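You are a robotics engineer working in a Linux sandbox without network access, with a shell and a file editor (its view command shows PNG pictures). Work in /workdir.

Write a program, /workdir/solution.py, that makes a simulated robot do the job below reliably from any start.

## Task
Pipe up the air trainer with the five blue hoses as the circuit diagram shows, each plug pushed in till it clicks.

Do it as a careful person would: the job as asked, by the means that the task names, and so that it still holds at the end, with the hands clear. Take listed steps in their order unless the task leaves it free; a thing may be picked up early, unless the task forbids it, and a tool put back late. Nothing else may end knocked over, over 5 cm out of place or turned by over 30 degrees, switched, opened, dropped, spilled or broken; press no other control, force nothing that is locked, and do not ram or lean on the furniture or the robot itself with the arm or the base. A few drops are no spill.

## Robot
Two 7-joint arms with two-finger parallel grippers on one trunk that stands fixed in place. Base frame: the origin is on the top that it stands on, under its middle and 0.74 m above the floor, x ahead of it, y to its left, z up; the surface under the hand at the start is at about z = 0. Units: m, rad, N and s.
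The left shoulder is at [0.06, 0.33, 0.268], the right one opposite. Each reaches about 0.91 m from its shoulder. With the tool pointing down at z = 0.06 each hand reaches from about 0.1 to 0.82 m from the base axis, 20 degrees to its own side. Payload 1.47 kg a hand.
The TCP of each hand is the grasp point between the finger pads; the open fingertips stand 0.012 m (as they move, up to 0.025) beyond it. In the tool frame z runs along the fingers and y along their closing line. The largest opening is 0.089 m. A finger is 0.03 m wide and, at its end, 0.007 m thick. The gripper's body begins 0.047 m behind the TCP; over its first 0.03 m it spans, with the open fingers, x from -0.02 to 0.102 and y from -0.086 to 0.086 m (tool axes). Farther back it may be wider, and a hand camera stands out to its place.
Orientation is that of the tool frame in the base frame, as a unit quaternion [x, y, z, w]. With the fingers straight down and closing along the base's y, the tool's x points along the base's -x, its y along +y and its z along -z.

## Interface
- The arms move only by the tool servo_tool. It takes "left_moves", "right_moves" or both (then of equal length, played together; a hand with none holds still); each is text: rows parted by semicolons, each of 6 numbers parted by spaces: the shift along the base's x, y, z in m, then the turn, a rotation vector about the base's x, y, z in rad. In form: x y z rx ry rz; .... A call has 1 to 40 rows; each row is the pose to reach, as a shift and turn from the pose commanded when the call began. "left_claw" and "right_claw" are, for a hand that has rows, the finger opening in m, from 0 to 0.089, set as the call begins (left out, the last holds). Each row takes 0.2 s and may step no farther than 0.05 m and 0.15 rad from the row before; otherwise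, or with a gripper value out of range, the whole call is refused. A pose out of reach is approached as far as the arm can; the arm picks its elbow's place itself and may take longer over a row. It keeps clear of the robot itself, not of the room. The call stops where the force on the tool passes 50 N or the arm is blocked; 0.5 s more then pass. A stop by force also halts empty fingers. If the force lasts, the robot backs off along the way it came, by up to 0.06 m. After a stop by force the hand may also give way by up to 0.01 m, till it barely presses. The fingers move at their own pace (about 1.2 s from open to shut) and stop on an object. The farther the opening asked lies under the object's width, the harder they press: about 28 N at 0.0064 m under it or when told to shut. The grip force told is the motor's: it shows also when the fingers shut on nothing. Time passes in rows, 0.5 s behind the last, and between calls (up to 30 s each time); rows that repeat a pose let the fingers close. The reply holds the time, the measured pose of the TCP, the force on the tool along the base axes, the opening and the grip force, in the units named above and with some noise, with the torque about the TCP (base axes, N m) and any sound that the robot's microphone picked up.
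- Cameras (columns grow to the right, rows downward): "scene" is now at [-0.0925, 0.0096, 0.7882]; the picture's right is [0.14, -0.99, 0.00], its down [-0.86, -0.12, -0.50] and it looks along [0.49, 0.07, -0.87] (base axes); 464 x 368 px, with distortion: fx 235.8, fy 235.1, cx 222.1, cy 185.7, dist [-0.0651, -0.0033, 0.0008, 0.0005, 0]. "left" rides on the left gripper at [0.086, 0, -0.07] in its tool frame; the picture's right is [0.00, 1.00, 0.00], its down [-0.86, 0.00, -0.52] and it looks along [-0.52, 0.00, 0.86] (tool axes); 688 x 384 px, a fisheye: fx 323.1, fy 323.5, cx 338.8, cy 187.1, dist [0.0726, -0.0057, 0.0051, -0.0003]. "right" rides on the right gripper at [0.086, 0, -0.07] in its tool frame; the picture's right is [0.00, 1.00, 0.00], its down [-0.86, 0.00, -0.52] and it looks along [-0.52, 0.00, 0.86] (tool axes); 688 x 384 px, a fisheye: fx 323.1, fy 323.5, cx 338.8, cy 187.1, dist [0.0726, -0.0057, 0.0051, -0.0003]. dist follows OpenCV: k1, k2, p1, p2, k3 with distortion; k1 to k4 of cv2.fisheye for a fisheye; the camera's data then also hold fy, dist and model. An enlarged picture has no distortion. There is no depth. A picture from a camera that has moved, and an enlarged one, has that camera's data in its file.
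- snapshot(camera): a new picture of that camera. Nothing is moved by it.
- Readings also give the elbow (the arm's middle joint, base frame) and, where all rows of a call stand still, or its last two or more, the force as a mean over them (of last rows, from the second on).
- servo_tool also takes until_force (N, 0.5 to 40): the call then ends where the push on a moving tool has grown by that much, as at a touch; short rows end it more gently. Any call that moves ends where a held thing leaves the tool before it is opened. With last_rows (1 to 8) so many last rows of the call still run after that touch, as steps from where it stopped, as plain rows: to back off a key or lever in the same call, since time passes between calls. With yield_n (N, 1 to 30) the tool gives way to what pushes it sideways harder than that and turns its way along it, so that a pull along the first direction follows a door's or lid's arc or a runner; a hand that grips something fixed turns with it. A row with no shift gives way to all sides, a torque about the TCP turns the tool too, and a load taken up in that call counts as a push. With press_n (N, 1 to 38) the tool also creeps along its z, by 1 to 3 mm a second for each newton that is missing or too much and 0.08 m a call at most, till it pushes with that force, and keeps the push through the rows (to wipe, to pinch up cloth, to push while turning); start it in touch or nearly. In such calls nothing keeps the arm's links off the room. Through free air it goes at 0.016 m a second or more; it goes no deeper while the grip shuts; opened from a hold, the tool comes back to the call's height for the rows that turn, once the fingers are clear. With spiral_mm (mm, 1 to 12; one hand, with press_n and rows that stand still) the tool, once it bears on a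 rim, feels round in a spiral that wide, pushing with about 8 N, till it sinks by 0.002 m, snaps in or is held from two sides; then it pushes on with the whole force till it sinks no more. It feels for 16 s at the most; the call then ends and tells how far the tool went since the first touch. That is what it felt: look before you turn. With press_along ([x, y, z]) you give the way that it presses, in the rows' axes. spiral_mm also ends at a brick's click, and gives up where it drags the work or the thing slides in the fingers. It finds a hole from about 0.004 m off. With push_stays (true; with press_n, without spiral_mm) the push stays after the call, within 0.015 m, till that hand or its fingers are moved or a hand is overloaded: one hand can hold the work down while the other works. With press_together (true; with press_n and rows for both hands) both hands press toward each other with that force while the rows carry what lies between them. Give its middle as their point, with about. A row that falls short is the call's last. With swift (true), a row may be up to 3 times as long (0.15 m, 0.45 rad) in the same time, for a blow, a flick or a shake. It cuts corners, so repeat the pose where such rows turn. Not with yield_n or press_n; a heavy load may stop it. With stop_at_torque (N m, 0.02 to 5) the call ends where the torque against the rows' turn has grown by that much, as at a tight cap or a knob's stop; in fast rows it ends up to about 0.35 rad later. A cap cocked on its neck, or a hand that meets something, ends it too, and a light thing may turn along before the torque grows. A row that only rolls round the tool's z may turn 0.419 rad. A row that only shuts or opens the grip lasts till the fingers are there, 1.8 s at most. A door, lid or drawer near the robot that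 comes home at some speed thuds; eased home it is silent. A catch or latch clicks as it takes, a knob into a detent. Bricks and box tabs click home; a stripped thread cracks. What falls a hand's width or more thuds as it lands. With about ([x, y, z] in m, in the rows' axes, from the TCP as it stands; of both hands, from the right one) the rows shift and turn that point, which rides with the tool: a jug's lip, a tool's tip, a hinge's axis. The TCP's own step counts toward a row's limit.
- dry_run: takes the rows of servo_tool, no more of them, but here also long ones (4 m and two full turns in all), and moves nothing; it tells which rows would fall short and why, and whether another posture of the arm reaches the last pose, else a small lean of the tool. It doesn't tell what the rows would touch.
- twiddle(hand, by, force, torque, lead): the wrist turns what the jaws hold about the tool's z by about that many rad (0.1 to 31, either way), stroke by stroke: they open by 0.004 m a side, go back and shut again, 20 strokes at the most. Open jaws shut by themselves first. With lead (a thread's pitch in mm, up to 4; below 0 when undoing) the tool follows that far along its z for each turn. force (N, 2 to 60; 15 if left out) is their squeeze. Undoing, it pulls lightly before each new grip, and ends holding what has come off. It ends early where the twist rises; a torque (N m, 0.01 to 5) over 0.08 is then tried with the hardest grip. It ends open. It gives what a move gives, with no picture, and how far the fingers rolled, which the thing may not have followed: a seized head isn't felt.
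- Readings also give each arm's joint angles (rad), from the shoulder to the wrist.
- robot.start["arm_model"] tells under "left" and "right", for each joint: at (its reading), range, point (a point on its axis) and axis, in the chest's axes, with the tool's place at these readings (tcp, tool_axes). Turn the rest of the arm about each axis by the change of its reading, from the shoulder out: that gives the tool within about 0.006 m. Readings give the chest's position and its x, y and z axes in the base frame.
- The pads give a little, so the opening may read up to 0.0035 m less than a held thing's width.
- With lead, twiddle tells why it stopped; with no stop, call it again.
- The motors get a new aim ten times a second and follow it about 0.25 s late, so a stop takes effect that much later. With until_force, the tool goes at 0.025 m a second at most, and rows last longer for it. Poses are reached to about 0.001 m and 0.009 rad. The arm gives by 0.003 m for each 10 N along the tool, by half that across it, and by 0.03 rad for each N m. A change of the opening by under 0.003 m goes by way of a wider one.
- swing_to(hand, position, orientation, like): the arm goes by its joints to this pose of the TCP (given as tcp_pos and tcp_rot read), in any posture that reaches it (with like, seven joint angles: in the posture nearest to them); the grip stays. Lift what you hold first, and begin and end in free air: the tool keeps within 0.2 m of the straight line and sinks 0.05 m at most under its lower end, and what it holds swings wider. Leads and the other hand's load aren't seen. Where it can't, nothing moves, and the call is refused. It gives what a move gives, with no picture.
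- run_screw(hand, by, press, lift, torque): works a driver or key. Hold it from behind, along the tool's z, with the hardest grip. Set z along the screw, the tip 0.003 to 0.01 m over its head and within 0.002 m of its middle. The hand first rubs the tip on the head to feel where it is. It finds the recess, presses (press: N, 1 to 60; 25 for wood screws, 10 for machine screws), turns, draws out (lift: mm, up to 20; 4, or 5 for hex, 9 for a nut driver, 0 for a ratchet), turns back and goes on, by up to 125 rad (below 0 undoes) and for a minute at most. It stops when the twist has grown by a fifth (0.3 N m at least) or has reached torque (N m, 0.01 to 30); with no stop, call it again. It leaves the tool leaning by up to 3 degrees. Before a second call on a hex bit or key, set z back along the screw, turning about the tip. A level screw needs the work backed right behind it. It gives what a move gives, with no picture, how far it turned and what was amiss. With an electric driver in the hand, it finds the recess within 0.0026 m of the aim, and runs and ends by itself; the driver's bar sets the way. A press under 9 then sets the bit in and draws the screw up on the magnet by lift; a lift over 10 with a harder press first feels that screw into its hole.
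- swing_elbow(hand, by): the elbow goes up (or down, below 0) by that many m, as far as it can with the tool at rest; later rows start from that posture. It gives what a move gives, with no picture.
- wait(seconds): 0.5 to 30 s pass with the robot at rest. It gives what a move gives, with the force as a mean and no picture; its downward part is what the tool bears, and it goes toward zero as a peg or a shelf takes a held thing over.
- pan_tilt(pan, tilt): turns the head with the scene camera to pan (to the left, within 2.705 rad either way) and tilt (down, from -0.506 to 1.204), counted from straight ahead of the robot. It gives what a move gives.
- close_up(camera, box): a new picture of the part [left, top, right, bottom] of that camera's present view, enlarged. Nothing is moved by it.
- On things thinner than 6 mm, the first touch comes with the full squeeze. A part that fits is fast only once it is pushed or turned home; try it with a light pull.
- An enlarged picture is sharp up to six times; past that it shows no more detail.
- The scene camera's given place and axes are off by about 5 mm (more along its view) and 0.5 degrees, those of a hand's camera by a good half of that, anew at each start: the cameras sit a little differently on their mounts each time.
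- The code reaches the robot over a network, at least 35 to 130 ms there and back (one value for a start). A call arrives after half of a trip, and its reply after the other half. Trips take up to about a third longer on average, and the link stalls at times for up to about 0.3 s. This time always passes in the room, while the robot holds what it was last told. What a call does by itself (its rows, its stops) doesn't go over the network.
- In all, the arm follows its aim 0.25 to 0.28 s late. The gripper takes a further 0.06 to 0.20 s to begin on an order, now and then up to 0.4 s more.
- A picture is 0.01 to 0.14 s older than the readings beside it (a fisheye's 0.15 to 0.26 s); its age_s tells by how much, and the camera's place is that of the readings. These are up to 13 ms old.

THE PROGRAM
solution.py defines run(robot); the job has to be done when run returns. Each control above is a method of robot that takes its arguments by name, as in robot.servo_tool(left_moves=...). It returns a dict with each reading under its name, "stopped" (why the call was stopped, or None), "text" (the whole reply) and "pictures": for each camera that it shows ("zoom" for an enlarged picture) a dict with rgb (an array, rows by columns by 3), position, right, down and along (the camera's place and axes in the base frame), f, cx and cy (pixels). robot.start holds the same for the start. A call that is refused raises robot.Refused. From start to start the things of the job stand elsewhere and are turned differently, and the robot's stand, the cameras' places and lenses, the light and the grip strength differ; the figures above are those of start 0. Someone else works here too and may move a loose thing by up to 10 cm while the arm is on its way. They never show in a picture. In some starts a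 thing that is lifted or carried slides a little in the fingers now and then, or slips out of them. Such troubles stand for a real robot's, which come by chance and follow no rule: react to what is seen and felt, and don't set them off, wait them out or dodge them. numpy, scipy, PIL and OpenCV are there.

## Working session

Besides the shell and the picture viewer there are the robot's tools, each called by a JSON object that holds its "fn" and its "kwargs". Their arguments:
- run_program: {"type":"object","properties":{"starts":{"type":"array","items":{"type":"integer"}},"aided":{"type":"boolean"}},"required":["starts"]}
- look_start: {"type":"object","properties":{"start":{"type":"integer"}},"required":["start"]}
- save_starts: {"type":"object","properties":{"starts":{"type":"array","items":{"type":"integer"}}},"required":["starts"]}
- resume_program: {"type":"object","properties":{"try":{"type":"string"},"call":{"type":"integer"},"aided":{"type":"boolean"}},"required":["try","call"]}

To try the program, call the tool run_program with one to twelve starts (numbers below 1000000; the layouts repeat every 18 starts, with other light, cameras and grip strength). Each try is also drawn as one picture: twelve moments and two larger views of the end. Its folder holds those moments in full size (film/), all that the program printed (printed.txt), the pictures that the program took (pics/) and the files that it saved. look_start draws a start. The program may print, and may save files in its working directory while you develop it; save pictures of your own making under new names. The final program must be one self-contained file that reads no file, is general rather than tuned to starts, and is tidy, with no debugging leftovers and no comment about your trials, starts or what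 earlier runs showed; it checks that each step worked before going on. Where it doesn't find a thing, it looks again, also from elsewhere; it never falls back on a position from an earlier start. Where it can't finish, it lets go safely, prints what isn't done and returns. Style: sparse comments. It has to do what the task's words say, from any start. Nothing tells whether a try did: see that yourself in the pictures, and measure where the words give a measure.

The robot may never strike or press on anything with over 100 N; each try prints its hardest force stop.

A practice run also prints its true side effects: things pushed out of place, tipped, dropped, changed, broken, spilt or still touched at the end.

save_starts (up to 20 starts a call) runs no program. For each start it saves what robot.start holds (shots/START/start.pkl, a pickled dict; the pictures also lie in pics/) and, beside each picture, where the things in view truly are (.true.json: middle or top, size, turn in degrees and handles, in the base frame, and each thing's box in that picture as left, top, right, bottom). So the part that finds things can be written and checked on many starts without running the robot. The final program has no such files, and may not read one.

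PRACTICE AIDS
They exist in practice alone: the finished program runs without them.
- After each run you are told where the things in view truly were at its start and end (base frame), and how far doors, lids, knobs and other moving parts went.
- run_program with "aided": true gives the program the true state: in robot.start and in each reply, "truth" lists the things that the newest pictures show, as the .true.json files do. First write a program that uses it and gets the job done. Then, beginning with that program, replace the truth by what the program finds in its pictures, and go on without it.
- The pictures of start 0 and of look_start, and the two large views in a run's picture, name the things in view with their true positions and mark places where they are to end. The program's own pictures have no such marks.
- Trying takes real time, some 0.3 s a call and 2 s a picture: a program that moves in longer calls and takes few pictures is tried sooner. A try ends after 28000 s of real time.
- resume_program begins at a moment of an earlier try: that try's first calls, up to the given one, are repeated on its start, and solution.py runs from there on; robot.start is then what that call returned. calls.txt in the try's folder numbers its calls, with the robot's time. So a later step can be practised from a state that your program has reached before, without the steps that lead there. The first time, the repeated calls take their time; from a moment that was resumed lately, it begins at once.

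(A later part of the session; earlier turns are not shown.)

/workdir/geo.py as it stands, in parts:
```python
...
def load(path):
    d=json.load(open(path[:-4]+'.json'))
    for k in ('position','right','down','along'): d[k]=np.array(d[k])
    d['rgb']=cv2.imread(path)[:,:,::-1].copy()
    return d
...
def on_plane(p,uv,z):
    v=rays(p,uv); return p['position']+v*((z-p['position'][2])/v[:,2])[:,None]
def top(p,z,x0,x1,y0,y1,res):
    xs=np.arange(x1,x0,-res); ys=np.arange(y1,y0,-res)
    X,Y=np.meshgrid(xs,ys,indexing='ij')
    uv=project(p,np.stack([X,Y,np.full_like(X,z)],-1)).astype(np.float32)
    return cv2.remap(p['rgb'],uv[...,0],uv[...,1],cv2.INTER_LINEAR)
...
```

View /workdir/tmp/a.png

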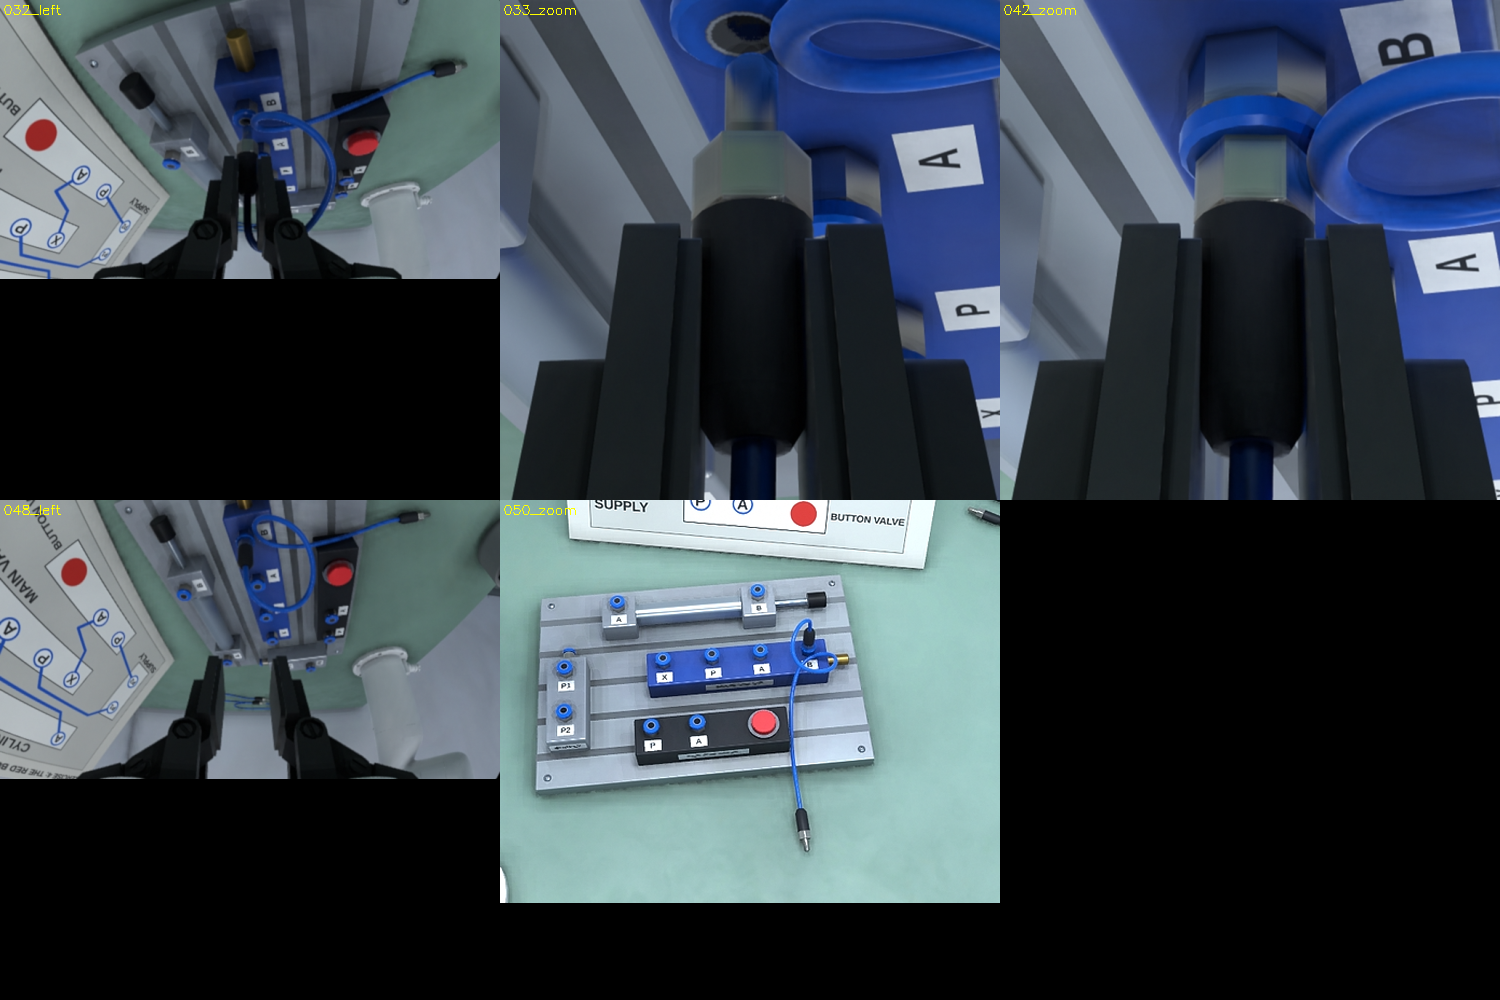

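```bash
cd /workdir; cat > t1.py <<'EOF'
from geo import *
ims=[]
p=load('runs/003_start0/pics/003_scene.png')
def grid(im,x1,y1,res,st):
    for x in np.arange(-2,2,st):
        cv2.line(im,(0,int((x1-x)/res)),(im.shape[1],int((x1-x)/res)),(255,255,0) if abs(x)<1e-6 else (120,120,0),1)
        cv2.line(im,(int((y1-x)/res),0),(int((y1-x)/res),im.shape[0]),(255,255,0) if abs(x)<1e-6 else (120,120,0),1)
    return im
a=grid(top(p,-0.74,-0.5,1.0,-1.2,1.0,0.003).copy(),1,1,0.003,0.1)
b=grid(top(p,0,-0.2,0.9,-0.6,0.8,0.0022).copy(),0.9,0.8,0.0022,0.1)
cv2.imwrite('tmp/a.png',np.hstack([a[:500],b[:500]])[:,:,::-1])
p=load('runs/003_start0/pics/004_zoom.png')
# card corners: picture -> space, bottom on the table, top at the card's height
for uv,z in (((58/1.6,499/1.6),0),((617/1.6,546/1.6),0),((31/1.6,58/1.6),0.265),((692/1.6,104/1.6),0.265)): print(np.round(on_plane(p,uv,z),4))
print([t for s in (1,) for t in json.load(open(f'shots/{s}/pics/000_scene.true.json'))['things'] if 'circ' in t['name']])
EOF
python3 t1.py
```

```text
[[ 0.4987  0.3201 -0.    ]]
[[ 0.5136 -0.1015  0.    ]]
[[0.644  0.3218 0.265 ]]
[[ 0.6567 -0.0962  0.265 ]]
[{'name': 'circuit diagram', 'centre': [0.553, 0.002, 0.133], 'size': [0.42, 0.193, 0.265], 'yaw': -92.0, 'tilt': 0, 'foot_top_z': [0.0, 0.265], 'box': [140, 68, 282, 160]}]
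```

View /workdir/tmp/a.png

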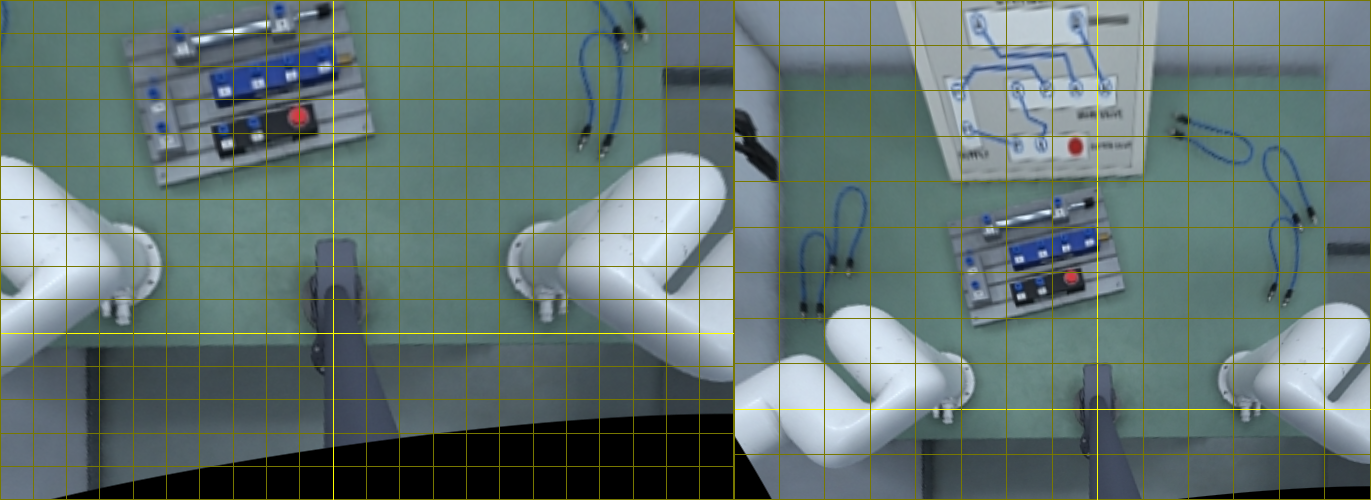

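```bash
cd /workdir; mkdir -p src; cat > src/a_base.py <<'EOF'
"""Pipes up the air trainer as its circuit diagram shows.

The plugs lie flat and the ports face up, so each plug is picked up by its nut
with one hand and passed to the other, which takes the sleeve from behind and
pushes the plug in. The loose end of a hose is laid beside the trainer meanwhile.
"""
import itertools

import cv2
import numpy as np
from scipy import ndimage
from scipy.optimize import least_squares, minimize
from scipy.spatial.transform import Rotation

UP = np.array([0.0, 0.0, 1.0])
SIDES = {"left": 1, "right": -1}

# The trainer, in its own frame: x away from the operator, y to the left.
PORTS = {
    "cylinder A": (0.075, 0.080), "cylinder B": (0.075, -0.070),
    "supply P1": (0.0, 0.135), "supply P2": (-0.050, 0.135),
    "main valve X": (0.0, 0.035), "main valve P": (0.0, -0.015),
    "main valve A": (0.0, -0.065), "main valve B": (0.0, -0.115),
    "button valve P": (-0.075, 0.050), "button valve A": (-0.075, 0.005),
}
PORT_Z = 0.058
BOARD_HALF = np.array([0.115, 0.17])
CARD_HALF_WIDTH, CARD_HEIGHT, CARD_LEAN = 0.21, 0.265, 0.5

# A plug's frame has its origin between sleeve and nut, and x toward the tip.
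PLUG_R, SLEEVE, NUT, TIP = 0.006, 0.020, 0.008, 0.020
HOSE_R, HOSE_LENGTH = 0.002, 0.32

FINGER_END = 0.025
CAMERA_AT = np.array([0.086, 0.0, -0.07])
CAMERA_LOOK = np.array([-0.516, 0.0, 0.856])


class Trouble(Exception):
    """A step did not work."""


# ---------------------------------------------------------------- geometry

def unit(v):
    v = np.asarray(v, float)
    return v / np.linalg.norm(v)


def heading(angle):
    return np.array([np.cos(angle), np.sin(angle), 0.0])


def bearing(v):
    return np.arctan2(v[1], v[0])


def wrap(angle):
    return (angle + np.pi) % (2 * np.pi) - np.pi


def turn(vector):
    return cv2.Rodrigues(np.array(vector, float))[0]


def turn_of(matrix):
    return Rotation.from_matrix(matrix).as_rotvec()


def axes(z, toward_x):
    z = unit(z)
    x = unit(np.asarray(toward_x, float) - z * np.dot(toward_x, z))
    return np.column_stack([x, np.cross(z, x), z])


def pose(rotation, position):
    out = np.eye(4)
    out[:3, :3], out[:3, 3] = rotation, position
    return out


def flat_pose(x, y, yaw, z=0.0):
    return pose(turn(UP * yaw), [x, y, z])


def shifted(frame, by):
    return pose(frame[:3, :3], frame[:3, 3] + by)


def carry(frame, points):
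    return np.asarray(points, float) @ frame[:3, :3].T + frame[:3, 3]


def inverse(frame):
    return np.linalg.inv(frame)


def between(a, b, share):
    spin = turn_of(b[:3, :3] @ a[:3, :3].T)
    return pose(turn(spin * share) @ a[:3, :3], a[:3, 3] + (b[:3, 3] - a[:3, 3]) * share)


def gap(a, b):
    """Distance and angle between two frames."""
    return (np.linalg.norm(a[:3, 3] - b[:3, 3]),
            np.linalg.norm(turn_of(b[:3, :3] @ a[:3, :3].T)))


def looking_from(eye, target, top):
    """The tool's pose for a hand camera at eye that faces target, its picture's top toward top."""
    rotation = axes(np.subtract(target, eye), top) @ axes(CAMERA_LOOK, [1, 0, 0]).T
    return pose(rotation, eye - rotation @ CAMERA_AT)


class View:
    """A picture and its camera; mount is a correction of the camera's pose in its own axes."""

    def __init__(self, picture, mount=np.zeros(6)):
        self.picture = picture
        self.rgb = np.asarray(picture["rgb"])
        given = np.column_stack([picture["right"], picture["down"], picture["along"]])
        left, _, right = np.linalg.svd(given)
        self.axes = left @ right @ turn(mount[3:])
        self.eye = np.asarray(picture["position"], float) + left @ right @ mount[:3]
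        self.focal = np.array([picture["f"], picture.get("fy", picture["f"])])
        self.centre = np.array([picture["cx"], picture["cy"]])
        self.fisheye = picture.get("model") == "fisheye"
        self.dist = np.asarray(picture.get("dist", np.zeros(5)), float)

    def project(self, points):
        local = (np.asarray(points, float) - self.eye) @ self.axes
        d = self.dist
        if self.fisheye:
            radius = np.hypot(local[..., 0], local[..., 1]) + 1e-12
            angle = np.arctan2(radius, local[..., 2])
            bent = angle * np.polyval([d[3], d[2], d[1], d[0], 1], np.minimum(angle, 1.4) ** 2)
            flat = local[..., :2] * (bent / radius)[..., None]
        else:
            flat = local[..., :2] / np.maximum(local[..., 2:], 1e-4)
            x, y = flat[..., 0], flat[..., 1]
            r2 = np.minimum(x * x + y * y, 2.5)
            k = np.polyval([d[4], d[1], d[0], 1], r2)
            flat = np.stack([x * k + 2 * d[2] * x * y + d[3] * (r2 + 2 * x * x),
                             y * k + 2 * d[3] * x * y + d[2] * (r2 + 2 * y * y)], -1)
        return flat * self.focal + self.centre

    def sees(self, points, margin=0):
        uv = self.project(points)
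        size = np.array(self.rgb.shape[1::-1]) - 1
        return np.all((uv >= margin) & (uv <= size - margin), -1)

    def box_round(self, points):
        """A square part of the picture that holds the points."""
        uv = self.project(points).reshape(-1, 2)
        size = np.array(self.rgb.shape[1::-1])
        side = min(np.ptp(uv, axis=0).max(), size.min())
        corner = np.clip((uv.min(0) + uv.max(0) - side) / 2, 0, size - side)
        return [int(v) for v in (*corner, *(corner + side))]


class Sheet:
    """A view redrawn on the x-y plane of a frame; rows run along y, columns along x."""

    def __init__(self, view, frame, half, cell):
        self.frame, self.cell = frame, cell
        self.middle = np.round(np.asarray(half) / cell).astype(int)
        cols, rows = np.meshgrid(np.arange(2 * self.middle[0] + 1), np.arange(2 * self.middle[1] + 1))
        self.points = self.point(np.stack([cols, rows], -1))
        uv = view.project(self.points).astype(np.float32)
        self.rgb = cv2.remap(view.rgb, uv[..., 0], uv[..., 1], cv2.INTER_LINEAR,
                             borderMode=cv2.BORDER_REPLICATE).astype(np.float32)
        self.seen = view.sees(self.points)

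    def point(self, cells):
        local = (np.asarray(cells, float) - self.middle) * self.cell
        return local @ self.frame[:3, :2].T + self.frame[:3, 3]

    def cell_of(self, points):
        return (np.asarray(points) - self.frame[:3, 3]) @ self.frame[:3, :2] / self.cell + self.middle

    def read(self, image, points):
        return sample(image, self.cell_of(points))


def sample(image, uv):
    return ndimage.map_coordinates(image, [uv[..., 1], uv[..., 0]], order=1, mode="nearest")


EOF
cat > src/b_arm.py <<'EOF'
# ---------------------------------------------------------------- arms

HAND_BALLS = np.array([
    [0, 0, -0.245, 0.055], [0, 0, -0.195, 0.048], [0, 0, -0.15, 0.046],
    [0, 0.018, -0.11, 0.04], [0, -0.018, -0.11, 0.04], [-0.038, 0, -0.097, 0.027],
    [0, 0.03, -0.068, 0.028], [0, -0.03, -0.068, 0.028],
    [0, 0.048, -0.035, 0.02], [0, -0.048, -0.035, 0.02], [0, 0, -0.005, 0.024],
    [0.09, 0, -0.081, 0.021], [0.06, 0, -0.103, 0.012]])
ARM_RADII = np.array([0.07, 0.07, 0.095, 0.075, 0.07, 0.06, 0.07])
BALL_RADII = np.concatenate([ARM_RADII, HAND_BALLS[:, 3]])


class Chain:
    """An arm's kinematics, from the model that the robot gives."""

    def __init__(self, model, chest):
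        self.zero = np.array(model["at"])
        self.limits = np.array(model["range"]) + [0.07, -0.07]
        self.points = carry(chest, model["point"])
        self.axes = np.array([chest[:3, :3] @ unit(a) for a in model["axis"]])
        tool = Rotation.from_matrix(np.array(model["tool_axes"]).T).as_matrix()
        self.tool = chest @ pose(tool, model["tcp"])
        self.shoulder = self.points[0]

    def forward(self, joints):
        rotation, shift = np.eye(3), np.zeros(3)
        points, lines = np.empty((7, 3)), np.empty((7, 3))
        for i, (point, axis) in enumerate(zip(self.points, self.axes)):
            points[i], lines[i] = rotation @ point + shift, rotation @ axis
            rotation = rotation @ turn(axis * (joints[i] - self.zero[i]))
            shift = points[i] - rotation @ point
        return pose(rotation, shift) @ self.tool, points, lines

    def solve(self, target, seed, swivel=None):
        """Joints that reach target from seed, the third one near swivel if given; else None."""
        joints = np.array(seed, float)
        for step in range(50):
            tool, points, lines = self.forward(joints)
            error = np.concatenate([target[:3, 3] - tool[:3, 3],
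                                    0.3 * cv2.Rodrigues(target[:3, :3] @ tool[:3, :3].T)[0].ravel()])
            jacobian = np.vstack([np.cross(lines, tool[:3, 3] - points).T, 0.3 * lines.T])
            back = jacobian.T @ np.linalg.inv(jacobian @ jacobian.T + 2e-5 * np.eye(6))
            pull = np.zeros(7)
            if swivel is not None and step < 35:
                pull[2] = swivel - joints[2]
            change = back @ (error - jacobian @ pull) + pull
            joints = np.clip(joints + change * min(1, 0.5 / (np.abs(change).max() + 1e-9)), *self.limits.T)
            if np.abs(change).max() < 2e-3:
                break
        return joints if np.linalg.norm(error) < 1.5e-3 else None

    def posture(self, target, swivel=0.0):
        """The elbow-up joints for target, or None."""
        out = bearing(carry(target, [0, 0, -0.2]) - self.shoulder)
        seed = np.array([out * self.axes[0][2], -0.3, 0, 2.2, 0, 1.2, 0])
        tool = self.forward(seed)[0]
        spin = tool[:3, :3].T @ axes(tool[:3, 2], target[:3, 0])
        roll = np.arctan2(spin[1, 0], spin[0, 0]) * np.sign(self.axes[6] @ self.tool[:3, 2])
        for start in (roll, -np.sign(roll) * 2.7):
            seed[6] = np.clip(start, *self.limits[6])
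            joints = self.solve(target, seed, swivel)
            if joints is not None and abs(joints[4]) < 2.2 and joints[5] > 0.15:
                return joints
        return None

    def balls(self, joints):
        tool, points, _ = self.forward(joints)
        shoulder, elbow, wrist = points[0], points[3], points[4]
        upper = [shoulder + (elbow - shoulder) * s for s in (0.35, 0.7, 1)]
        fore = [elbow + (wrist - elbow) * s for s in (0.25, 0.5, 0.75, 1)]
        return np.vstack([upper, fore, carry(tool, HAND_BALLS[:, :3])])


class Room:
    """What the arms have to keep clear of."""

    def __init__(self, table):
        self.near, self.far, self.right, self.left = table
        self.board = None
        self.card = None

    def off_board(self, points):
        local = carry(inverse(self.board), points)
        return np.linalg.norm(np.maximum(np.abs(local[..., :2]) - BOARD_HALF, 0), axis=-1)

    def off_card(self, points):
        x, y, z = np.moveaxis(carry(inverse(self.card), points), -1, 0)
        outside = [np.abs(y) - CARD_HALF_WIDTH, z - CARD_HEIGHT,
                   z * np.sin(CARD_LEAN) - x * np.cos(CARD_LEAN)]
        return np.linalg.norm(np.maximum(outside, 0), axis=0)

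    def off_edge(self, points):
        x, y = points[..., 0], points[..., 1]
        return np.min([x - self.near, self.far - x, y - self.right, self.left - y], axis=0)

    def clearance(self, points, radii, board_top=PORT_Z):
        x, y, z = points.T
        room = [self.left + 0.01 - y, self.far + 0.01 - x, z + 0.02,
                np.hypot(np.maximum(np.abs(x + 0.02) - 0.03, 0), y) - 0.035]
        if self.board is not None:
            room.append(np.hypot(self.off_board(points), np.maximum(z - board_top, 0)))
        if self.card is not None:
            room.append(self.off_card(points))
        return (np.min(room, axis=0) - radii).min()


class Arm:
    def __init__(self, job, name):
        self.job, self.name, self.side = job, name, SIDES[name]
        start = job.robot.start
        chest = pose(np.array(start["chest axes"]).T, start["chest position"])
        self.chain = Chain(start["arm_model"][name], chest)
        self.mount = np.zeros(6)
        self.other = None

    def reading(self, what):
        return np.asarray(self.job.readings[f"{self.name}_{what}"], float)

    @property
    def pose(self):
        return pose(Rotation.from_quat(self.reading("tcp_rot")).as_matrix(), self.reading("tcp_pos"))

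    @property
    def joints(self):
        return self.reading("joint angles")

    @property
    def width(self):
        return float(self.reading("grip_width"))

    def clearance(self, joints, board_top=PORT_Z, with_other=True):
        balls = self.chain.balls(joints)
        least = self.job.room.clearance(balls, BALL_RADII, board_top)
        hand, radii = balls[len(ARM_RADII):], HAND_BALLS[:, 3]
        for chain in (self.chain, self.other.chain):
            column = np.clip(hand, chain.shoulder * [1, 1, 0], chain.shoulder)
            least = min(least, (np.linalg.norm(hand - column, axis=1) - radii).min() - 0.075)
        if with_other:
            apart = np.linalg.norm(balls[:, None] - self.other.chain.balls(self.other.joints), axis=2)
            least = min(least, (apart - BALL_RADII - BALL_RADII[:, None]).min())
        return least

    def posture(self, target, margin=0.005, **how):
        for swivel in (0.0, 0.6, -0.6):
            joints = self.chain.posture(target, swivel)
            if joints is None and swivel == 0:
                return None
            if joints is not None and self.clearance(joints, **how) > margin:
                return joints
        return None

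    def trace(self, frames, joints, margin=0.0, **how):
        """The joints after a straight way through frames, or None if it is not free."""
        here = self.chain.forward(joints)[0]
        for frame in frames:
            far, angle = gap(here, frame)
            count = int(max(far / 0.05, angle / 0.3)) + 1
            for i in range(count):
                joints = self.chain.solve(between(here, frame, (i + 1) / count), joints)
                if joints is None or self.clearance(joints, **how) < margin:
                    return None
            here = frame
        return joints

    def move(self, *frames, claw=None, step=0.04, rest=0, **options):
        """Goes straight through frames, easing in and out, and stands for rest rows."""
        way = [self.pose, *(frames or [self.pose])]
        marks = np.cumsum([0] + [max(far / step, angle / (3.3 * step), 1e-6)
                                 for far, angle in map(gap, way, way[1:])])
        count = int(np.ceil(marks[-1] + 2)) if marks[-1] > 2 else int(np.ceil(marks[-1]))
        pace = np.minimum(np.minimum(np.arange(1, count + 1), np.arange(count, 0, -1)) / 3, 1)
        goals = []
        for mark in np.cumsum(pace) / pace.sum() * marks[-1]:
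            i = min(np.searchsorted(marks, mark), len(way) - 1) - 1
            goals.append(between(way[i], way[i + 1], (mark - marks[i]) / (marks[i + 1] - marks[i])))
        goals += [goals[-1]] * rest
        base, heard = way[0], ""
        if claw is not None:
            options[self.name + "_claw"] = claw
        while goals:
            rows = []
            while goals and len(rows) < 40 and gap(base, goals[0])[1] < 2.8:
                last = goals.pop(0)
                rows.append([*(last[:3, 3] - base[:3, 3]), *turn_of(last[:3, :3] @ base[:3, :3].T)])
            text = "; ".join(" ".join(f"{v:.5f}" for v in row) for row in rows)
            reply = self.job.call("servo_tool", **{self.name + "_moves": text}, **options)
            heard += reply["text"]
            if reply["stopped"]:
                break
            base = last
        return {"stopped": reply["stopped"], "text": heard}

    def go(self, *frames, **options):
        """As move, but the last frame has to be reached."""
        stopped = self.move(*frames, **options)["stopped"]
        far, angle = gap(self.pose, frames[-1])
        if stopped or far > 0.012 or angle > 0.08:
            raise Trouble(f"the {self.name} hand ended {far:.3f} m and {angle:.2f} rad short ({stopped})")

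    def settle_on(self, frame, within=0.0005):
        for _ in range(3):
            far, angle = gap(self.pose, frame)
            if far < within and angle < 0.01:
                return
            self.move(frame, rest=2)

    def grip(self, opening):
        self.move(claw=opening)
        return self.width

    def swing(self, target, joints):
        self.job.call("swing_to", hand=self.name, position=target[:3, 3].tolist(), like=joints.tolist(),
                      orientation=Rotation.from_matrix(target[:3, :3]).as_quat().tolist())

    def route(self, target, goal, board_top):
        """A list of joints that leads freely to goal, over raised places if need be."""
        start = self.joints
        floor = min(0.008, self.clearance(start, board_top) - 0.003, self.clearance(goal, board_top) - 0.003)

        def free(a, b):
            steps = np.linspace(a, b, int(np.abs(b - a).max() / 0.12) + 3)
            lowest = min(self.chain.forward(q)[0][2, 3] for q in (a, b)) - 0.03
            return all(self.clearance(q, board_top) > floor and self.chain.forward(q)[0][2, 3] > lowest
                       for q in steps)

        def raised(frame, joints):
            toward = (self.job.home(self)[:3, 3] - frame[:3, 3]) * [1, 1, 0]
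            lifts = [UP * 0.12, UP * 0.2 + toward * 0.5, toward + UP * max(0.4 - frame[2, 3], 0)]
            solved = [self.chain.solve(shifted(frame, lift), joints, goal[2]) for lift in lifts]
            return [[]] + [[q] for q in solved if q is not None]

        pairs = itertools.product(enumerate(raised(self.pose, start)), enumerate(raised(target, goal)))
        for (_, first), (_, second) in sorted(pairs, key=lambda p: p[0][0] + p[1][0]):
            stops = [start, *first, *second, goal]
            if all(map(free, stops, stops[1:])):
                return stops
        return None

    def travel(self, target, board_top=0.14, **options):
        """Goes to target by a free way, into the elbow-up posture."""
        goal = self.posture(target, margin=0.0)
        stops = None if goal is None else self.route(target, goal, board_top)
        if stops is None:
            raise Trouble(f"the {self.name} hand has no free way to {np.round(target[:3, 3], 2)}")
        frames = [self.chain.forward(q)[0] for a, b in zip(stops, stops[1:])
                  for q in np.linspace(a, b, int(np.abs(b - a).max() / 0.25) + 2)[1:]]
        self.go(*frames[:-1], target, **options)
        if np.abs(self.joints - goal).max() > 0.5:
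            self.swing(target, goal)

    def look(self, pause=True):
        if pause:
            self.job.call("wait", seconds=0.5)
        return View(self.job.call("snapshot", camera=self.name)["pictures"][self.name], self.mount)

    def zoom(self, points):
        """An enlarged picture of the points from where the hand stands."""
        wide = self.job.robot.start["pictures"][self.name]
        tool = self.pose
        right, along = tool[:3, 1], tool[:3, :3] @ unit(CAMERA_LOOK)
        lens = View({**wide, "position": carry(tool, CAMERA_AT), "right": right,
                     "down": np.cross(along, right), "along": along}, self.mount)
        reply = self.job.call("close_up", camera=self.name, box=lens.box_round(points))
        return View(reply["pictures"]["zoom"], self.mount)


EOF
cat > t1.py <<'EOF'
exec(open('src/a_base.py').read())
import geo
p=geo.load('runs/003_start0/pics/004_zoom.png'); v=View(p)
card=flat_pose(0.6-0.0945,0.107+0.002,np.radians(2.1))
face=card@pose(np.column_stack([[0,-1,0],[-np.sin(0.5),0,-np.cos(0.5)],np.cross([0,-1,0],[-np.sin(0.5),0,-np.cos(0.5)])]),[0.15*np.sin(0.5),0,0.15*np.cos(0.5)])
s=Sheet(v,face,(0.23,0.17),0.0006)
cv2.imwrite('tmp/a.png',s.rgb[:,:,::-1])
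b=(s.rgb[...,2]-s.rgb[...,0])/(s.rgb[...,2]+s.rgb[...,0]+30)>0.2
holes=ndimage.binary_fill_holes(b)&~b
l,n=ndimage.label(holes)
for i in range(1,n+1):
    if (l==i).sum()>300:
        r,c=ndimage.center_of_mass(l==i); print(np.round((np.array([c,r])-s.middle)*0.6,1),np.sqrt((l==i).sum()/np.pi)*0.6)
EOF
python3 t1.py
```

```text
[-85.2 -74.6] 9.574614729634384
[ 76.5 -73.9] 9.658029252766736
[-145.4    6.3] 9.58059699496633
[-37.3   6.8] 9.687646093991503
[16.8  7. ] 9.562638971689738
[70.8  7.3] 9.669886874485675
[124.6   7.4] 9.574614729634384
[-146.    60.9] 9.562638971689738
[-5.5 88.5] 9.646157054975088
[-54.2  88.4] 9.646157054975088[ WARN:0@1.672] global loadsave.cpp:1063 imwrite_ Unsupported depth image for selected encoder is fallbacked to CV_8U.
```

View /workdir/tmp/a.png

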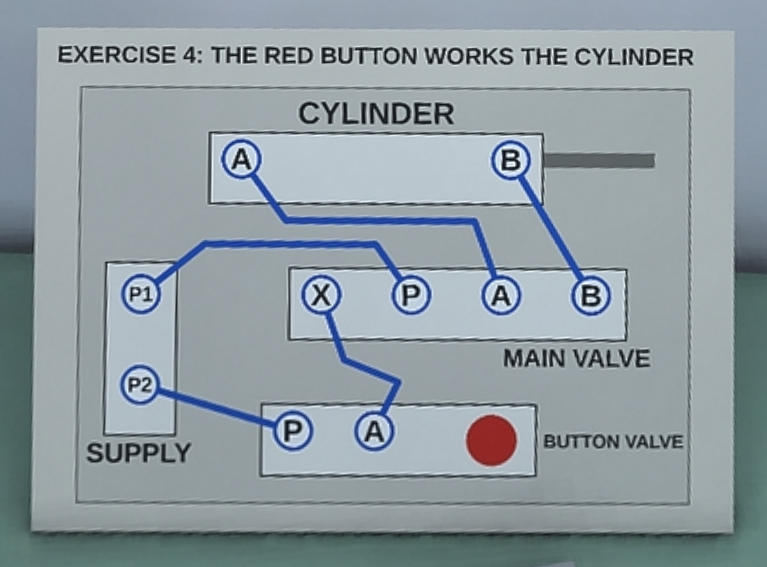

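```bash
cd /workdir; cat > src/c_board.py <<'EOF'
# ---------------------------------------------------------------- table, trainer and diagram

LAYOUT = np.array(list(PORTS.values()))
DIAGRAM_SCALE, DIAGRAM_MIDDLE = 1.08, 0.143


def blueness(rgb):
    rgb = np.asarray(rgb, np.float32)
    return (rgb[..., 2] - rgb[..., 0]) / (rgb[..., 2] + rgb[..., 0] + 30)


def greenness(rgb):
    rgb = np.asarray(rgb, np.float32)
    return (2 * rgb[..., 1] - rgb[..., 0] - rgb[..., 2]) / (rgb.sum(-1) + 30)


def peaks(score, floor, size):
    top = (score == cv2.dilate(score, np.ones((size, size), np.uint8))) & (score > floor)
    cells = np.argwhere(top)
    return cells[np.argsort(-score[top])][:, ::-1]


def find_table(view):
    """The green top's near, far, right and left edges."""
    sheet = Sheet(view, flat_pose(0.35, 0, 0), (0.6, 0.9), 0.004)
    green = cv2.GaussianBlur(greenness(sheet.rgb), (0, 0), 1)
    level = np.percentile(green[sheet.seen], [20, 90]).mean()
    mask = ndimage.binary_opening((green > level) & sheet.seen, iterations=3)
    points = sheet.points[mask]
    if len(points) < 5000:
        raise Trouble("the table is not in view")
    return (*np.percentile(points[:, 0], [0.2, 99.8]), *np.percentile(points[:, 1], [0.2, 99.8]))


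def find_rings(sheet, hole, rim, floor):
    """The middles of blue rings round a hole that is not blue."""
    blue = blueness(sheet.rgb)
    reach = int(rim[1] / sheet.cell) + 1
    y, x = np.mgrid[-reach:reach + 1, -reach:reach + 1] * sheet.cell
    radius, sector = np.hypot(x, y), np.floor(np.arctan2(y, x) / (np.pi / 3)) % 6

    def mean(mask):
        return cv2.filter2D(blue, -1, (mask / mask.sum()).astype(np.float32))

    arcs = [mean((radius > rim[0]) & (radius < rim[1]) & (sector == k)) for k in range(6)]
    score = (np.min(arcs, axis=0) - mean(radius < hole)) * sheet.seen
    return peaks(score.astype(np.float32), floor, 2 * reach + 1)[:30]


def match_layout(found, tolerance, scales=(0.95, 1.05)):
    """Matches 2-D points with the ports: {port index: point index}, and their similarity."""
    points, model = found @ [1, 1j], LAYOUT @ [1, 1j]
    best = (0, None, None)
    for i, j in itertools.permutations(range(len(points)), 2):
        for a, b in itertools.combinations(range(len(model)), 2):
            factor = (points[j] - points[i]) / (model[b] - model[a])
            if scales[0] < abs(factor) < scales[1] and abs(model[b] - model[a]) > 0.09:
                offset = points[i] - factor * model[a]
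                misses = np.abs((factor * model + offset)[:, None] - points)
                score = np.maximum(1 - (misses.min(1) / tolerance) ** 2, 0).sum()
                if score > best[0]:
                    pairs = {k: int(row.argmin()) for k, row in enumerate(misses) if row.min() < tolerance}
                    best = (score, pairs, (offset, factor))
    return best[1] or {}, best[2]


def port_points(board):
    return carry(board, np.column_stack([LAYOUT, np.full(len(LAYOUT), PORT_Z)]))


def find_board(view, around, half=(0.26, 0.36), least=7):
    """The trainer's rough pose, or None."""
    sheet = Sheet(view, flat_pose(*around, 0, PORT_Z), half, 0.0008)
    rings = sheet.point(find_rings(sheet, 0.0028, (0.0042, 0.0068), 0.03))
    pairs, fit = match_layout(rings[:, :2], 0.006)
    if len(pairs) < least:
        return None
    return flat_pose(fit[0].real, fit[0].imag, np.angle(fit[1]))


def centre_hole(view, guess):
    """The middle of a port's mouth near guess, or None if its rim is not seen whole."""
    blue = blueness(view.rgb)
    spokes = np.array([heading(a) for a in np.linspace(0, 2 * np.pi, 36, endpoint=False)])
    radii = np.arange(0.0015, 0.0065, 0.0001)
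    design = np.column_stack([spokes[:, :2], np.ones(len(spokes))])
    middle = np.array(guess, float)
    for _ in range(4):
        profile = sample(blue, view.project(middle + spokes[:, None] * radii[:, None]))
        rise = np.maximum(np.gradient(profile, axis=1), 0) ** 2 + 1e-12
        rim = rise @ radii / rise.sum(1)
        fit = np.linalg.lstsq(design, rim, rcond=None)[0]
        middle[:2] += fit[:2]
    round_enough = np.std(design @ fit - rim) < 0.0004 and 0.0034 < fit[2] < 0.0048
    return middle if round_enough and view.sees(middle, 6) else None


def sight_ports(view, board):
    """{port index: pixel} for the open ports in a hand camera's view."""
    sheet = Sheet(view, shifted(board, UP * PORT_Z), BOARD_HALF + 0.03, 0.0006)
    rings = sheet.point(find_rings(sheet, 0.0028, (0.0044, 0.0066), 0.05))
    pairs, _ = match_layout(rings[:, :2], 0.003)
    holes = {k: centre_hole(view, rings[i]) for k, i in pairs.items()}
    expected = port_points(board)
    return {k: view.project(hole) for k, hole in holes.items()
            if hole is not None and np.linalg.norm(hole - expected[k]) < 0.03}


def fit_survey(sightings, board):
    """The trainer's pose and both hand cameras' mounts, from (hand, picture, pixels) sightings."""
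    def unpack(x):
        return flat_pose(*x[:3]), dict(zip(SIDES, x[3:].reshape(2, 6)))

    def misses(x):
        frame, mounts = unpack(x)
        ports = port_points(frame)
        seen = [View(picture, mounts[hand]).project(ports[list(pixels)]) - list(pixels.values())
                for hand, picture, pixels in sightings]
        return np.concatenate([np.concatenate(seen).ravel(), x[3:] * 50])

    start = np.concatenate([board[:2, 3], [bearing(board[:3, 0])], np.zeros(12)])
    fit = least_squares(misses, start, loss="soft_l1", f_scale=0.3, x_scale=1e-3)
    return *unpack(fit.x), np.median(np.abs(fit.fun))


def diagram_face(card):
    """The drawing's frame, laid out like the trainer's: x up the card, y to the left."""
    return card @ pose(turn([0, CARD_LEAN - np.pi / 2, 0]), [0, 0, 0]) @ flat_pose(DIAGRAM_MIDDLE, 0, 0)


def read_diagram(view, guess):
    """The card's pose and the pairs of ports that its lines join, or None."""
    sheet = Sheet(view, diagram_face(guess), (0.24, 0.36), 0.0008)
    cells = find_rings(sheet, 0.006, (0.0088, 0.013), 0.02)
    pairs, _ = match_layout((cells - sheet.middle) * sheet.cell, 0.012, (0.85, 1.35))
    if len(pairs) < 8:
        return None
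    pixels = view.project(sheet.point(cells[list(pairs.values())]))
    drawn = np.column_stack([LAYOUT * DIAGRAM_SCALE, np.zeros(len(LAYOUT))])

    def misses(x):
        return (view.project(carry(diagram_face(flat_pose(*x)), drawn[list(pairs)])) - pixels).ravel()

    card = flat_pose(*least_squares(misses, [*guess[:2, 3], 0], loss="soft_l1").x)
    sheet = Sheet(view, diagram_face(card), (0.125, 0.185), 0.0006)
    blue = cv2.GaussianBlur(blueness(sheet.rgb), (0, 0), 1)
    paper, ink = np.percentile(blue, [50, 99])
    circles = sheet.cell_of(carry(sheet.frame, drawn))
    apart = np.linalg.norm(sheet.cell_of(sheet.points)[..., None, :] - circles, axis=-1) * sheet.cell
    for share in (0.5, 0.35, 0.65):
        lines, count = ndimage.label((blue > paper + share * (ink - paper)) & (apart.min(-1) > 0.016),
                                     np.ones((3, 3)))
        ends = [np.flatnonzero(apart[lines == k].min(0) < 0.018) for k in range(1, count + 1)]
        joined = [pair for pair in ends if len(pair) == 2]
        if sorted(k for pair in joined for k in pair) == list(range(len(PORTS))):
            return card, [tuple(list(PORTS)[k] for k in pair) for pair in joined]
    return None


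EOF
cat > src/e_job.py <<'EOF'
# ---------------------------------------------------------------- the job

class Job:
    def __init__(self, robot):
        self.robot, self.readings = robot, robot.start
        self.room = Room(find_table(View(robot.start["pictures"]["scene"])))
        self.arms = {name: Arm(self, name) for name in SIDES}
        self.arms["left"].other, self.arms["right"].other = self.arms["right"], self.arms["left"]
        self.wiring = []

    def call(self, tool, **arguments):
        try:
            reply = getattr(self.robot, tool)(**arguments)
        except self.robot.Refused as refusal:
            raise Trouble(f"{tool} was refused: {refusal}") from None
        if "left_tcp_pos" in reply:
            self.readings = reply
        return reply

    def home(self, arm):
        y = min(0.40, self.room.left - 0.15) if arm.side > 0 else -0.42
        return pose(axes(-UP, [0, -arm.side, 0]), [0.30, y, 0.40])

    def park(self, arm, **options):
        arm.travel(self.home(arm), **options)

    def scene_zoom(self, points):
        wide = View(self.call("snapshot", camera="scene")["pictures"]["scene"])
        uv = wide.project(points)
        box = np.clip([uv.min(0), uv.max(0)], 0, wide.rgb.shape[1::-1]).astype(int)
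        return View(self.call("close_up", camera="scene", box=box.ravel().tolist())["pictures"]["zoom"])

    def clear_view(self):
        for arm in self.arms.values():
            here = arm.pose
            arm.go(shifted(here, [min(0.38 - here[0, 3], 0), 0, 0.40 - here[2, 3]]))
            arm.swing(arm.pose, arm.posture(arm.pose, margin=-0.02))
            self.park(arm)
        self.call("pan_tilt", pan=0.0, tilt=1.0)

    def survey(self):
        self.clear_view()
        self.room = Room(find_table(View(self.call("snapshot", camera="scene")["pictures"]["scene"])))
        room = self.room
        middle = (room.left + room.right) / 2
        view = self.scene_zoom(corners(flat_pose(0.3, middle, 0, PORT_Z), (0.2, 0.26)))
        room.board = find_board(view, (0.3, middle))
        guess = flat_pose(room.far - 0.23, middle, 0)
        view = self.scene_zoom(corners(diagram_face(guess), (0.19, 0.3)))
        room.card, self.wiring = read_diagram(view, guess)
        self.calibrate()

    def calibrate(self):
        middle = self.room.board[:3, 3] + UP * PORT_Z
        sightings = []
        for arm in self.arms.values():
            for top in (-np.pi / 2 - 1.2 * arm.side * np.array([1, 0, -1])) * arm.side:
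                arm.travel(looking_from(middle + UP * 0.25 + heading(top) * 0.04, middle + heading(top) * -0.0, heading(top)), claw=0.0)
                view = arm.look()
                sightings.append((arm.name, view.picture, sight_ports(view, self.room.board)))
                print(len(sightings[-1][2]))
            self.park(arm)
        self.room.board, mounts, miss = fit_survey([s for s in sightings if s[2]], self.room.board)
        print(self.room.board[:2, 3], np.degrees(bearing(self.room.board[:3, 0])), {k: np.round(m * 1000, 1) for k, m in mounts.items()}, miss)
        for name, mount in mounts.items():
            self.arms[name].mount = mount


def corners(frame, half):
    return carry(frame, [[a * half[0], b * half[1], 0] for a in (-1, 1) for b in (-1, 1)])


EOF
cat > exp.py <<'EOF'
def run(robot):
    job=Job(robot); print(np.round([job.room.near,job.room.far,job.room.right,job.room.left],3))
    job.survey()
    r=job.room
    print(np.round([r.near,r.far,r.right,r.left],3), r.card[:2,3], np.degrees(bearing(r.card[:3,0])), job.wiring)
    for arm in job.arms.values():
        edge=r.left if arm.side>0 else r.right
        for x,dy in ((0.27,0.14),(0.45,0.18)):
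            eye=np.array([x,edge-arm.side*dy,0.36])
            try:
                arm.travel(looking_from(eye,eye*[1,1,0]+[0,0,0],[0,arm.side,0]),claw=0.0)
                arm.look()
                print(arm.name,arm.joints)
            except Trouble as e: print(e)
        job.park(arm)
EOF
cat > t1.py <<'EOF'
import pickle,time
for f in ('a_base','b_arm','c_board','e_job'): exec(open(f'src/{f}.py').read())
class R: pass
for s in range(18):
    r=R(); r.start=pickle.load(open(f'shots/{s}/start.pkl','rb'))
    job=Job(r); m=job.room
    t=time.time()
    out=[]
    for arm in job.arms.values():
        here=arm.pose; T=shifted(here, [min(0.38 - here[0, 3], 0), 0, 0.40 - here[2, 3]])
        q=arm.posture(T,margin=-0.02); qh=arm.posture(job.home(arm))
        out.append((None if q is None else (q[[2,6]]-arm.joints[[2,6]]).round(1).tolist(), None if qh is None else qh.round(1).tolist(), round(arm.clearance(arm.joints),3)))
    print(s,np.round([m.near,m.far,m.right,m.left],3),round(m.left-m.right,3),out,round(time.time()-t,2))
EOF
python3 t1.py
```

```text
0 [-0.066  0.734 -0.5    0.688] 1.188 [([0.3, -0.1], [-0.3, -0.7, -0.0, 2.2, -0.0, 1.7, -1.9], np.float64(0.175)), ([0.9, -0.2], [-0.4, -0.7, 0.0, 2.1, 0.0, 1.7, -1.9], np.float64(0.241))] 0.01
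1 [-0.106  0.69  -0.604  0.58 ] 1.184 [([0.0, 0.0], [-0.3, -0.7, -0.0, 2.2, -0.0, 1.7, -1.9], np.float64(0.15)), ([0.1, -0.0], [-0.4, -0.7, 0.0, 2.1, -0.0, 1.7, -1.9], np.float64(0.18))] 0.02
2 [-0.062  0.738 -0.612  0.584] 1.196 [([0.2, -0.0], [-0.3, -0.7, -0.0, 2.2, 0.0, 1.7, -1.9], np.float64(0.146)), ([0.0, -0.0], [-0.4, -0.7, -0.0, 2.1, -0.0, 1.7, -1.9], np.float64(0.18))] 0.02
3 [-0.062  0.726 -0.552  0.624] 1.176 [([0.2, -0.1], [-0.3, -0.7, -0.0, 2.2, -0.0, 1.7, -1.9], np.float64(0.173)), ([0.7, -0.5], [-0.4, -0.7, 0.0, 2.1, 0.0, 1.7, -1.9], np.float64(0.204))] 0.02
4 [-0.11   0.694 -0.704  0.488] 1.192 [([-0.3, 0.1], [-0.0, -0.8, -0.0, 2.2, 0.0, 1.7, -1.6], np.float64(0.12)), ([0.0, -0.0], [-0.4, -0.7, 0.0, 2.1, 0.0, 1.7, -1.9], np.float64(0.179))] 0.02
5 [-0.11   0.686 -0.604  0.576] 1.18 [([0.1, -0.0], [-0.3, -0.7, 0.0, 2.2, 0.0, 1.7, -1.9], np.float64(0.132)), ([0.0, -0.0], [-0.4, -0.7, -0.0, 2.1, 0.0, 1.7, -1.9], np.float64(0.179))] 0.02
6 [-0.062  0.746 -0.656  0.532] 1.188 [([-0.5, 0.1], [-0.2, -0.7, -0.0, 2.2, 0.0, 1.7, -1.8], np.float64(0.156)), ([0.7, -0.5], [-0.4, -0.7, 0.0, 2.1, 0.0, 1.7, -1.9], np.float64(0.181))] 0.02
7 [-0.162  0.642 -0.616  0.58 ] 1.196 [([-0.4, 0.2], [-0.3, -0.7, -0.0, 2.2, 0.0, 1.7, -1.9], np.float64(0.048)), (None, [-0.4, -0.7, 0.0, 2.1, 0.0, 1.7, -1.9], np.float64(0.059))] 0.08
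8 [-0.182  0.618 -0.608  0.576] 1.184 [([0.1, -0.0], [-0.3, -0.7, 0.0, 2.2, -0.0, 1.7, -1.9], np.float64(0.153)), ([0.7, -0.5], [-0.4, -0.7, 0.0, 2.1, -0.0, 1.7, -1.9], np.float64(0.166))] 0.03
9 [-0.11   0.698 -0.56   0.644] 1.204 [([0.3, -0.0], [-0.3, -0.7, -0.0, 2.2, -0.0, 1.7, -1.9], np.float64(0.201)), ([0.8, -0.4], [-0.4, -0.7, 0.0, 2.1, 0.0, 1.7, -1.9], np.float64(0.197))] 0.03
10 [-0.066  0.734 -0.552  0.636] 1.188 [([0.2, -0.1], [-0.3, -0.7, -0.0, 2.2, 0.0, 1.7, -1.9], np.float64(0.176)), ([0.4, -0.3], [-0.4, -0.7, 0.0, 2.1, 0.0, 1.7, -1.9], np.float64(0.176))] 0.02
11 [-0.114  0.69  -0.616  0.576] 1.192 [([-0.0, 0.0], [-0.3, -0.7, -0.0, 2.2, 0.0, 1.7, -1.9], np.float64(0.147)), ([0.1, -0.0], [-0.4, -0.7, 0.0, 2.1, 0.0, 1.7, -1.9], np.float64(0.179))] 0.01
12 [-0.066  0.742 -0.672  0.528] 1.2 [([-0.0, 0.0], [-0.2, -0.7, -0.0, 2.2, -0.0, 1.7, -1.8], np.float64(0.121)), ([-0.0, 0.0], [-0.4, -0.7, 0.0, 2.1, -0.0, 1.7, -1.9], np.float64(0.178))] 0.02
13 [-0.07   0.734 -0.568  0.632] 1.2 [([0.4, -0.2], [-0.3, -0.7, -0.0, 2.2, 0.0, 1.7, -1.9], np.float64(0.124)), ([0.9, -0.2], [-0.4, -0.7, 0.0, 2.1, 0.0, 1.7, -1.9], np.float64(0.197))] 0.03
14 [-0.07   0.738 -0.7    0.496] 1.196 [([-0.3, 0.1], [-0.1, -0.8, 0.0, 2.2, -0.0, 1.7, -1.6], np.float64(0.127)), ([0.0, -0.0], [-0.4, -0.7, 0.0, 2.1, 0.0, 1.7, -1.9], np.float64(0.177))] 0.02
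15 [-0.11   0.682 -0.592  0.588] 1.18 [([-0.0, 0.0], [-0.3, -0.7, -0.0, 2.2, -0.0, 1.7, -1.9], np.float64(0.172)), ([0.8, -0.5], [-0.4, -0.7, 0.0, 2.1, -0.0, 1.7, -1.9], np.float64(0.177))] 0.01
16 [-0.066  0.738 -0.572  0.628] 1.2 [([0.2, 0.0], [-0.3, -0.7, -0.0, 2.2, -0.0, 1.7, -1.9], np.float64(0.191)), ([0.8, -0.4], [-0.4, -0.7, 0.0, 2.1, -0.0, 1.7, -1.9], np.float64(0.21))] 0.02
17 [-0.17   0.63  -0.604  0.584] 1.188 [([0.1, -0.0], [-0.3, -0.7, -0.0, 2.2, -0.0, 1.7, -1.9], np.float64(0.153)), (None, [-0.4, -0.7, 0.0, 2.1, 0.0, 1.7, -1.9], np.float64(0.17))] 0.06
```

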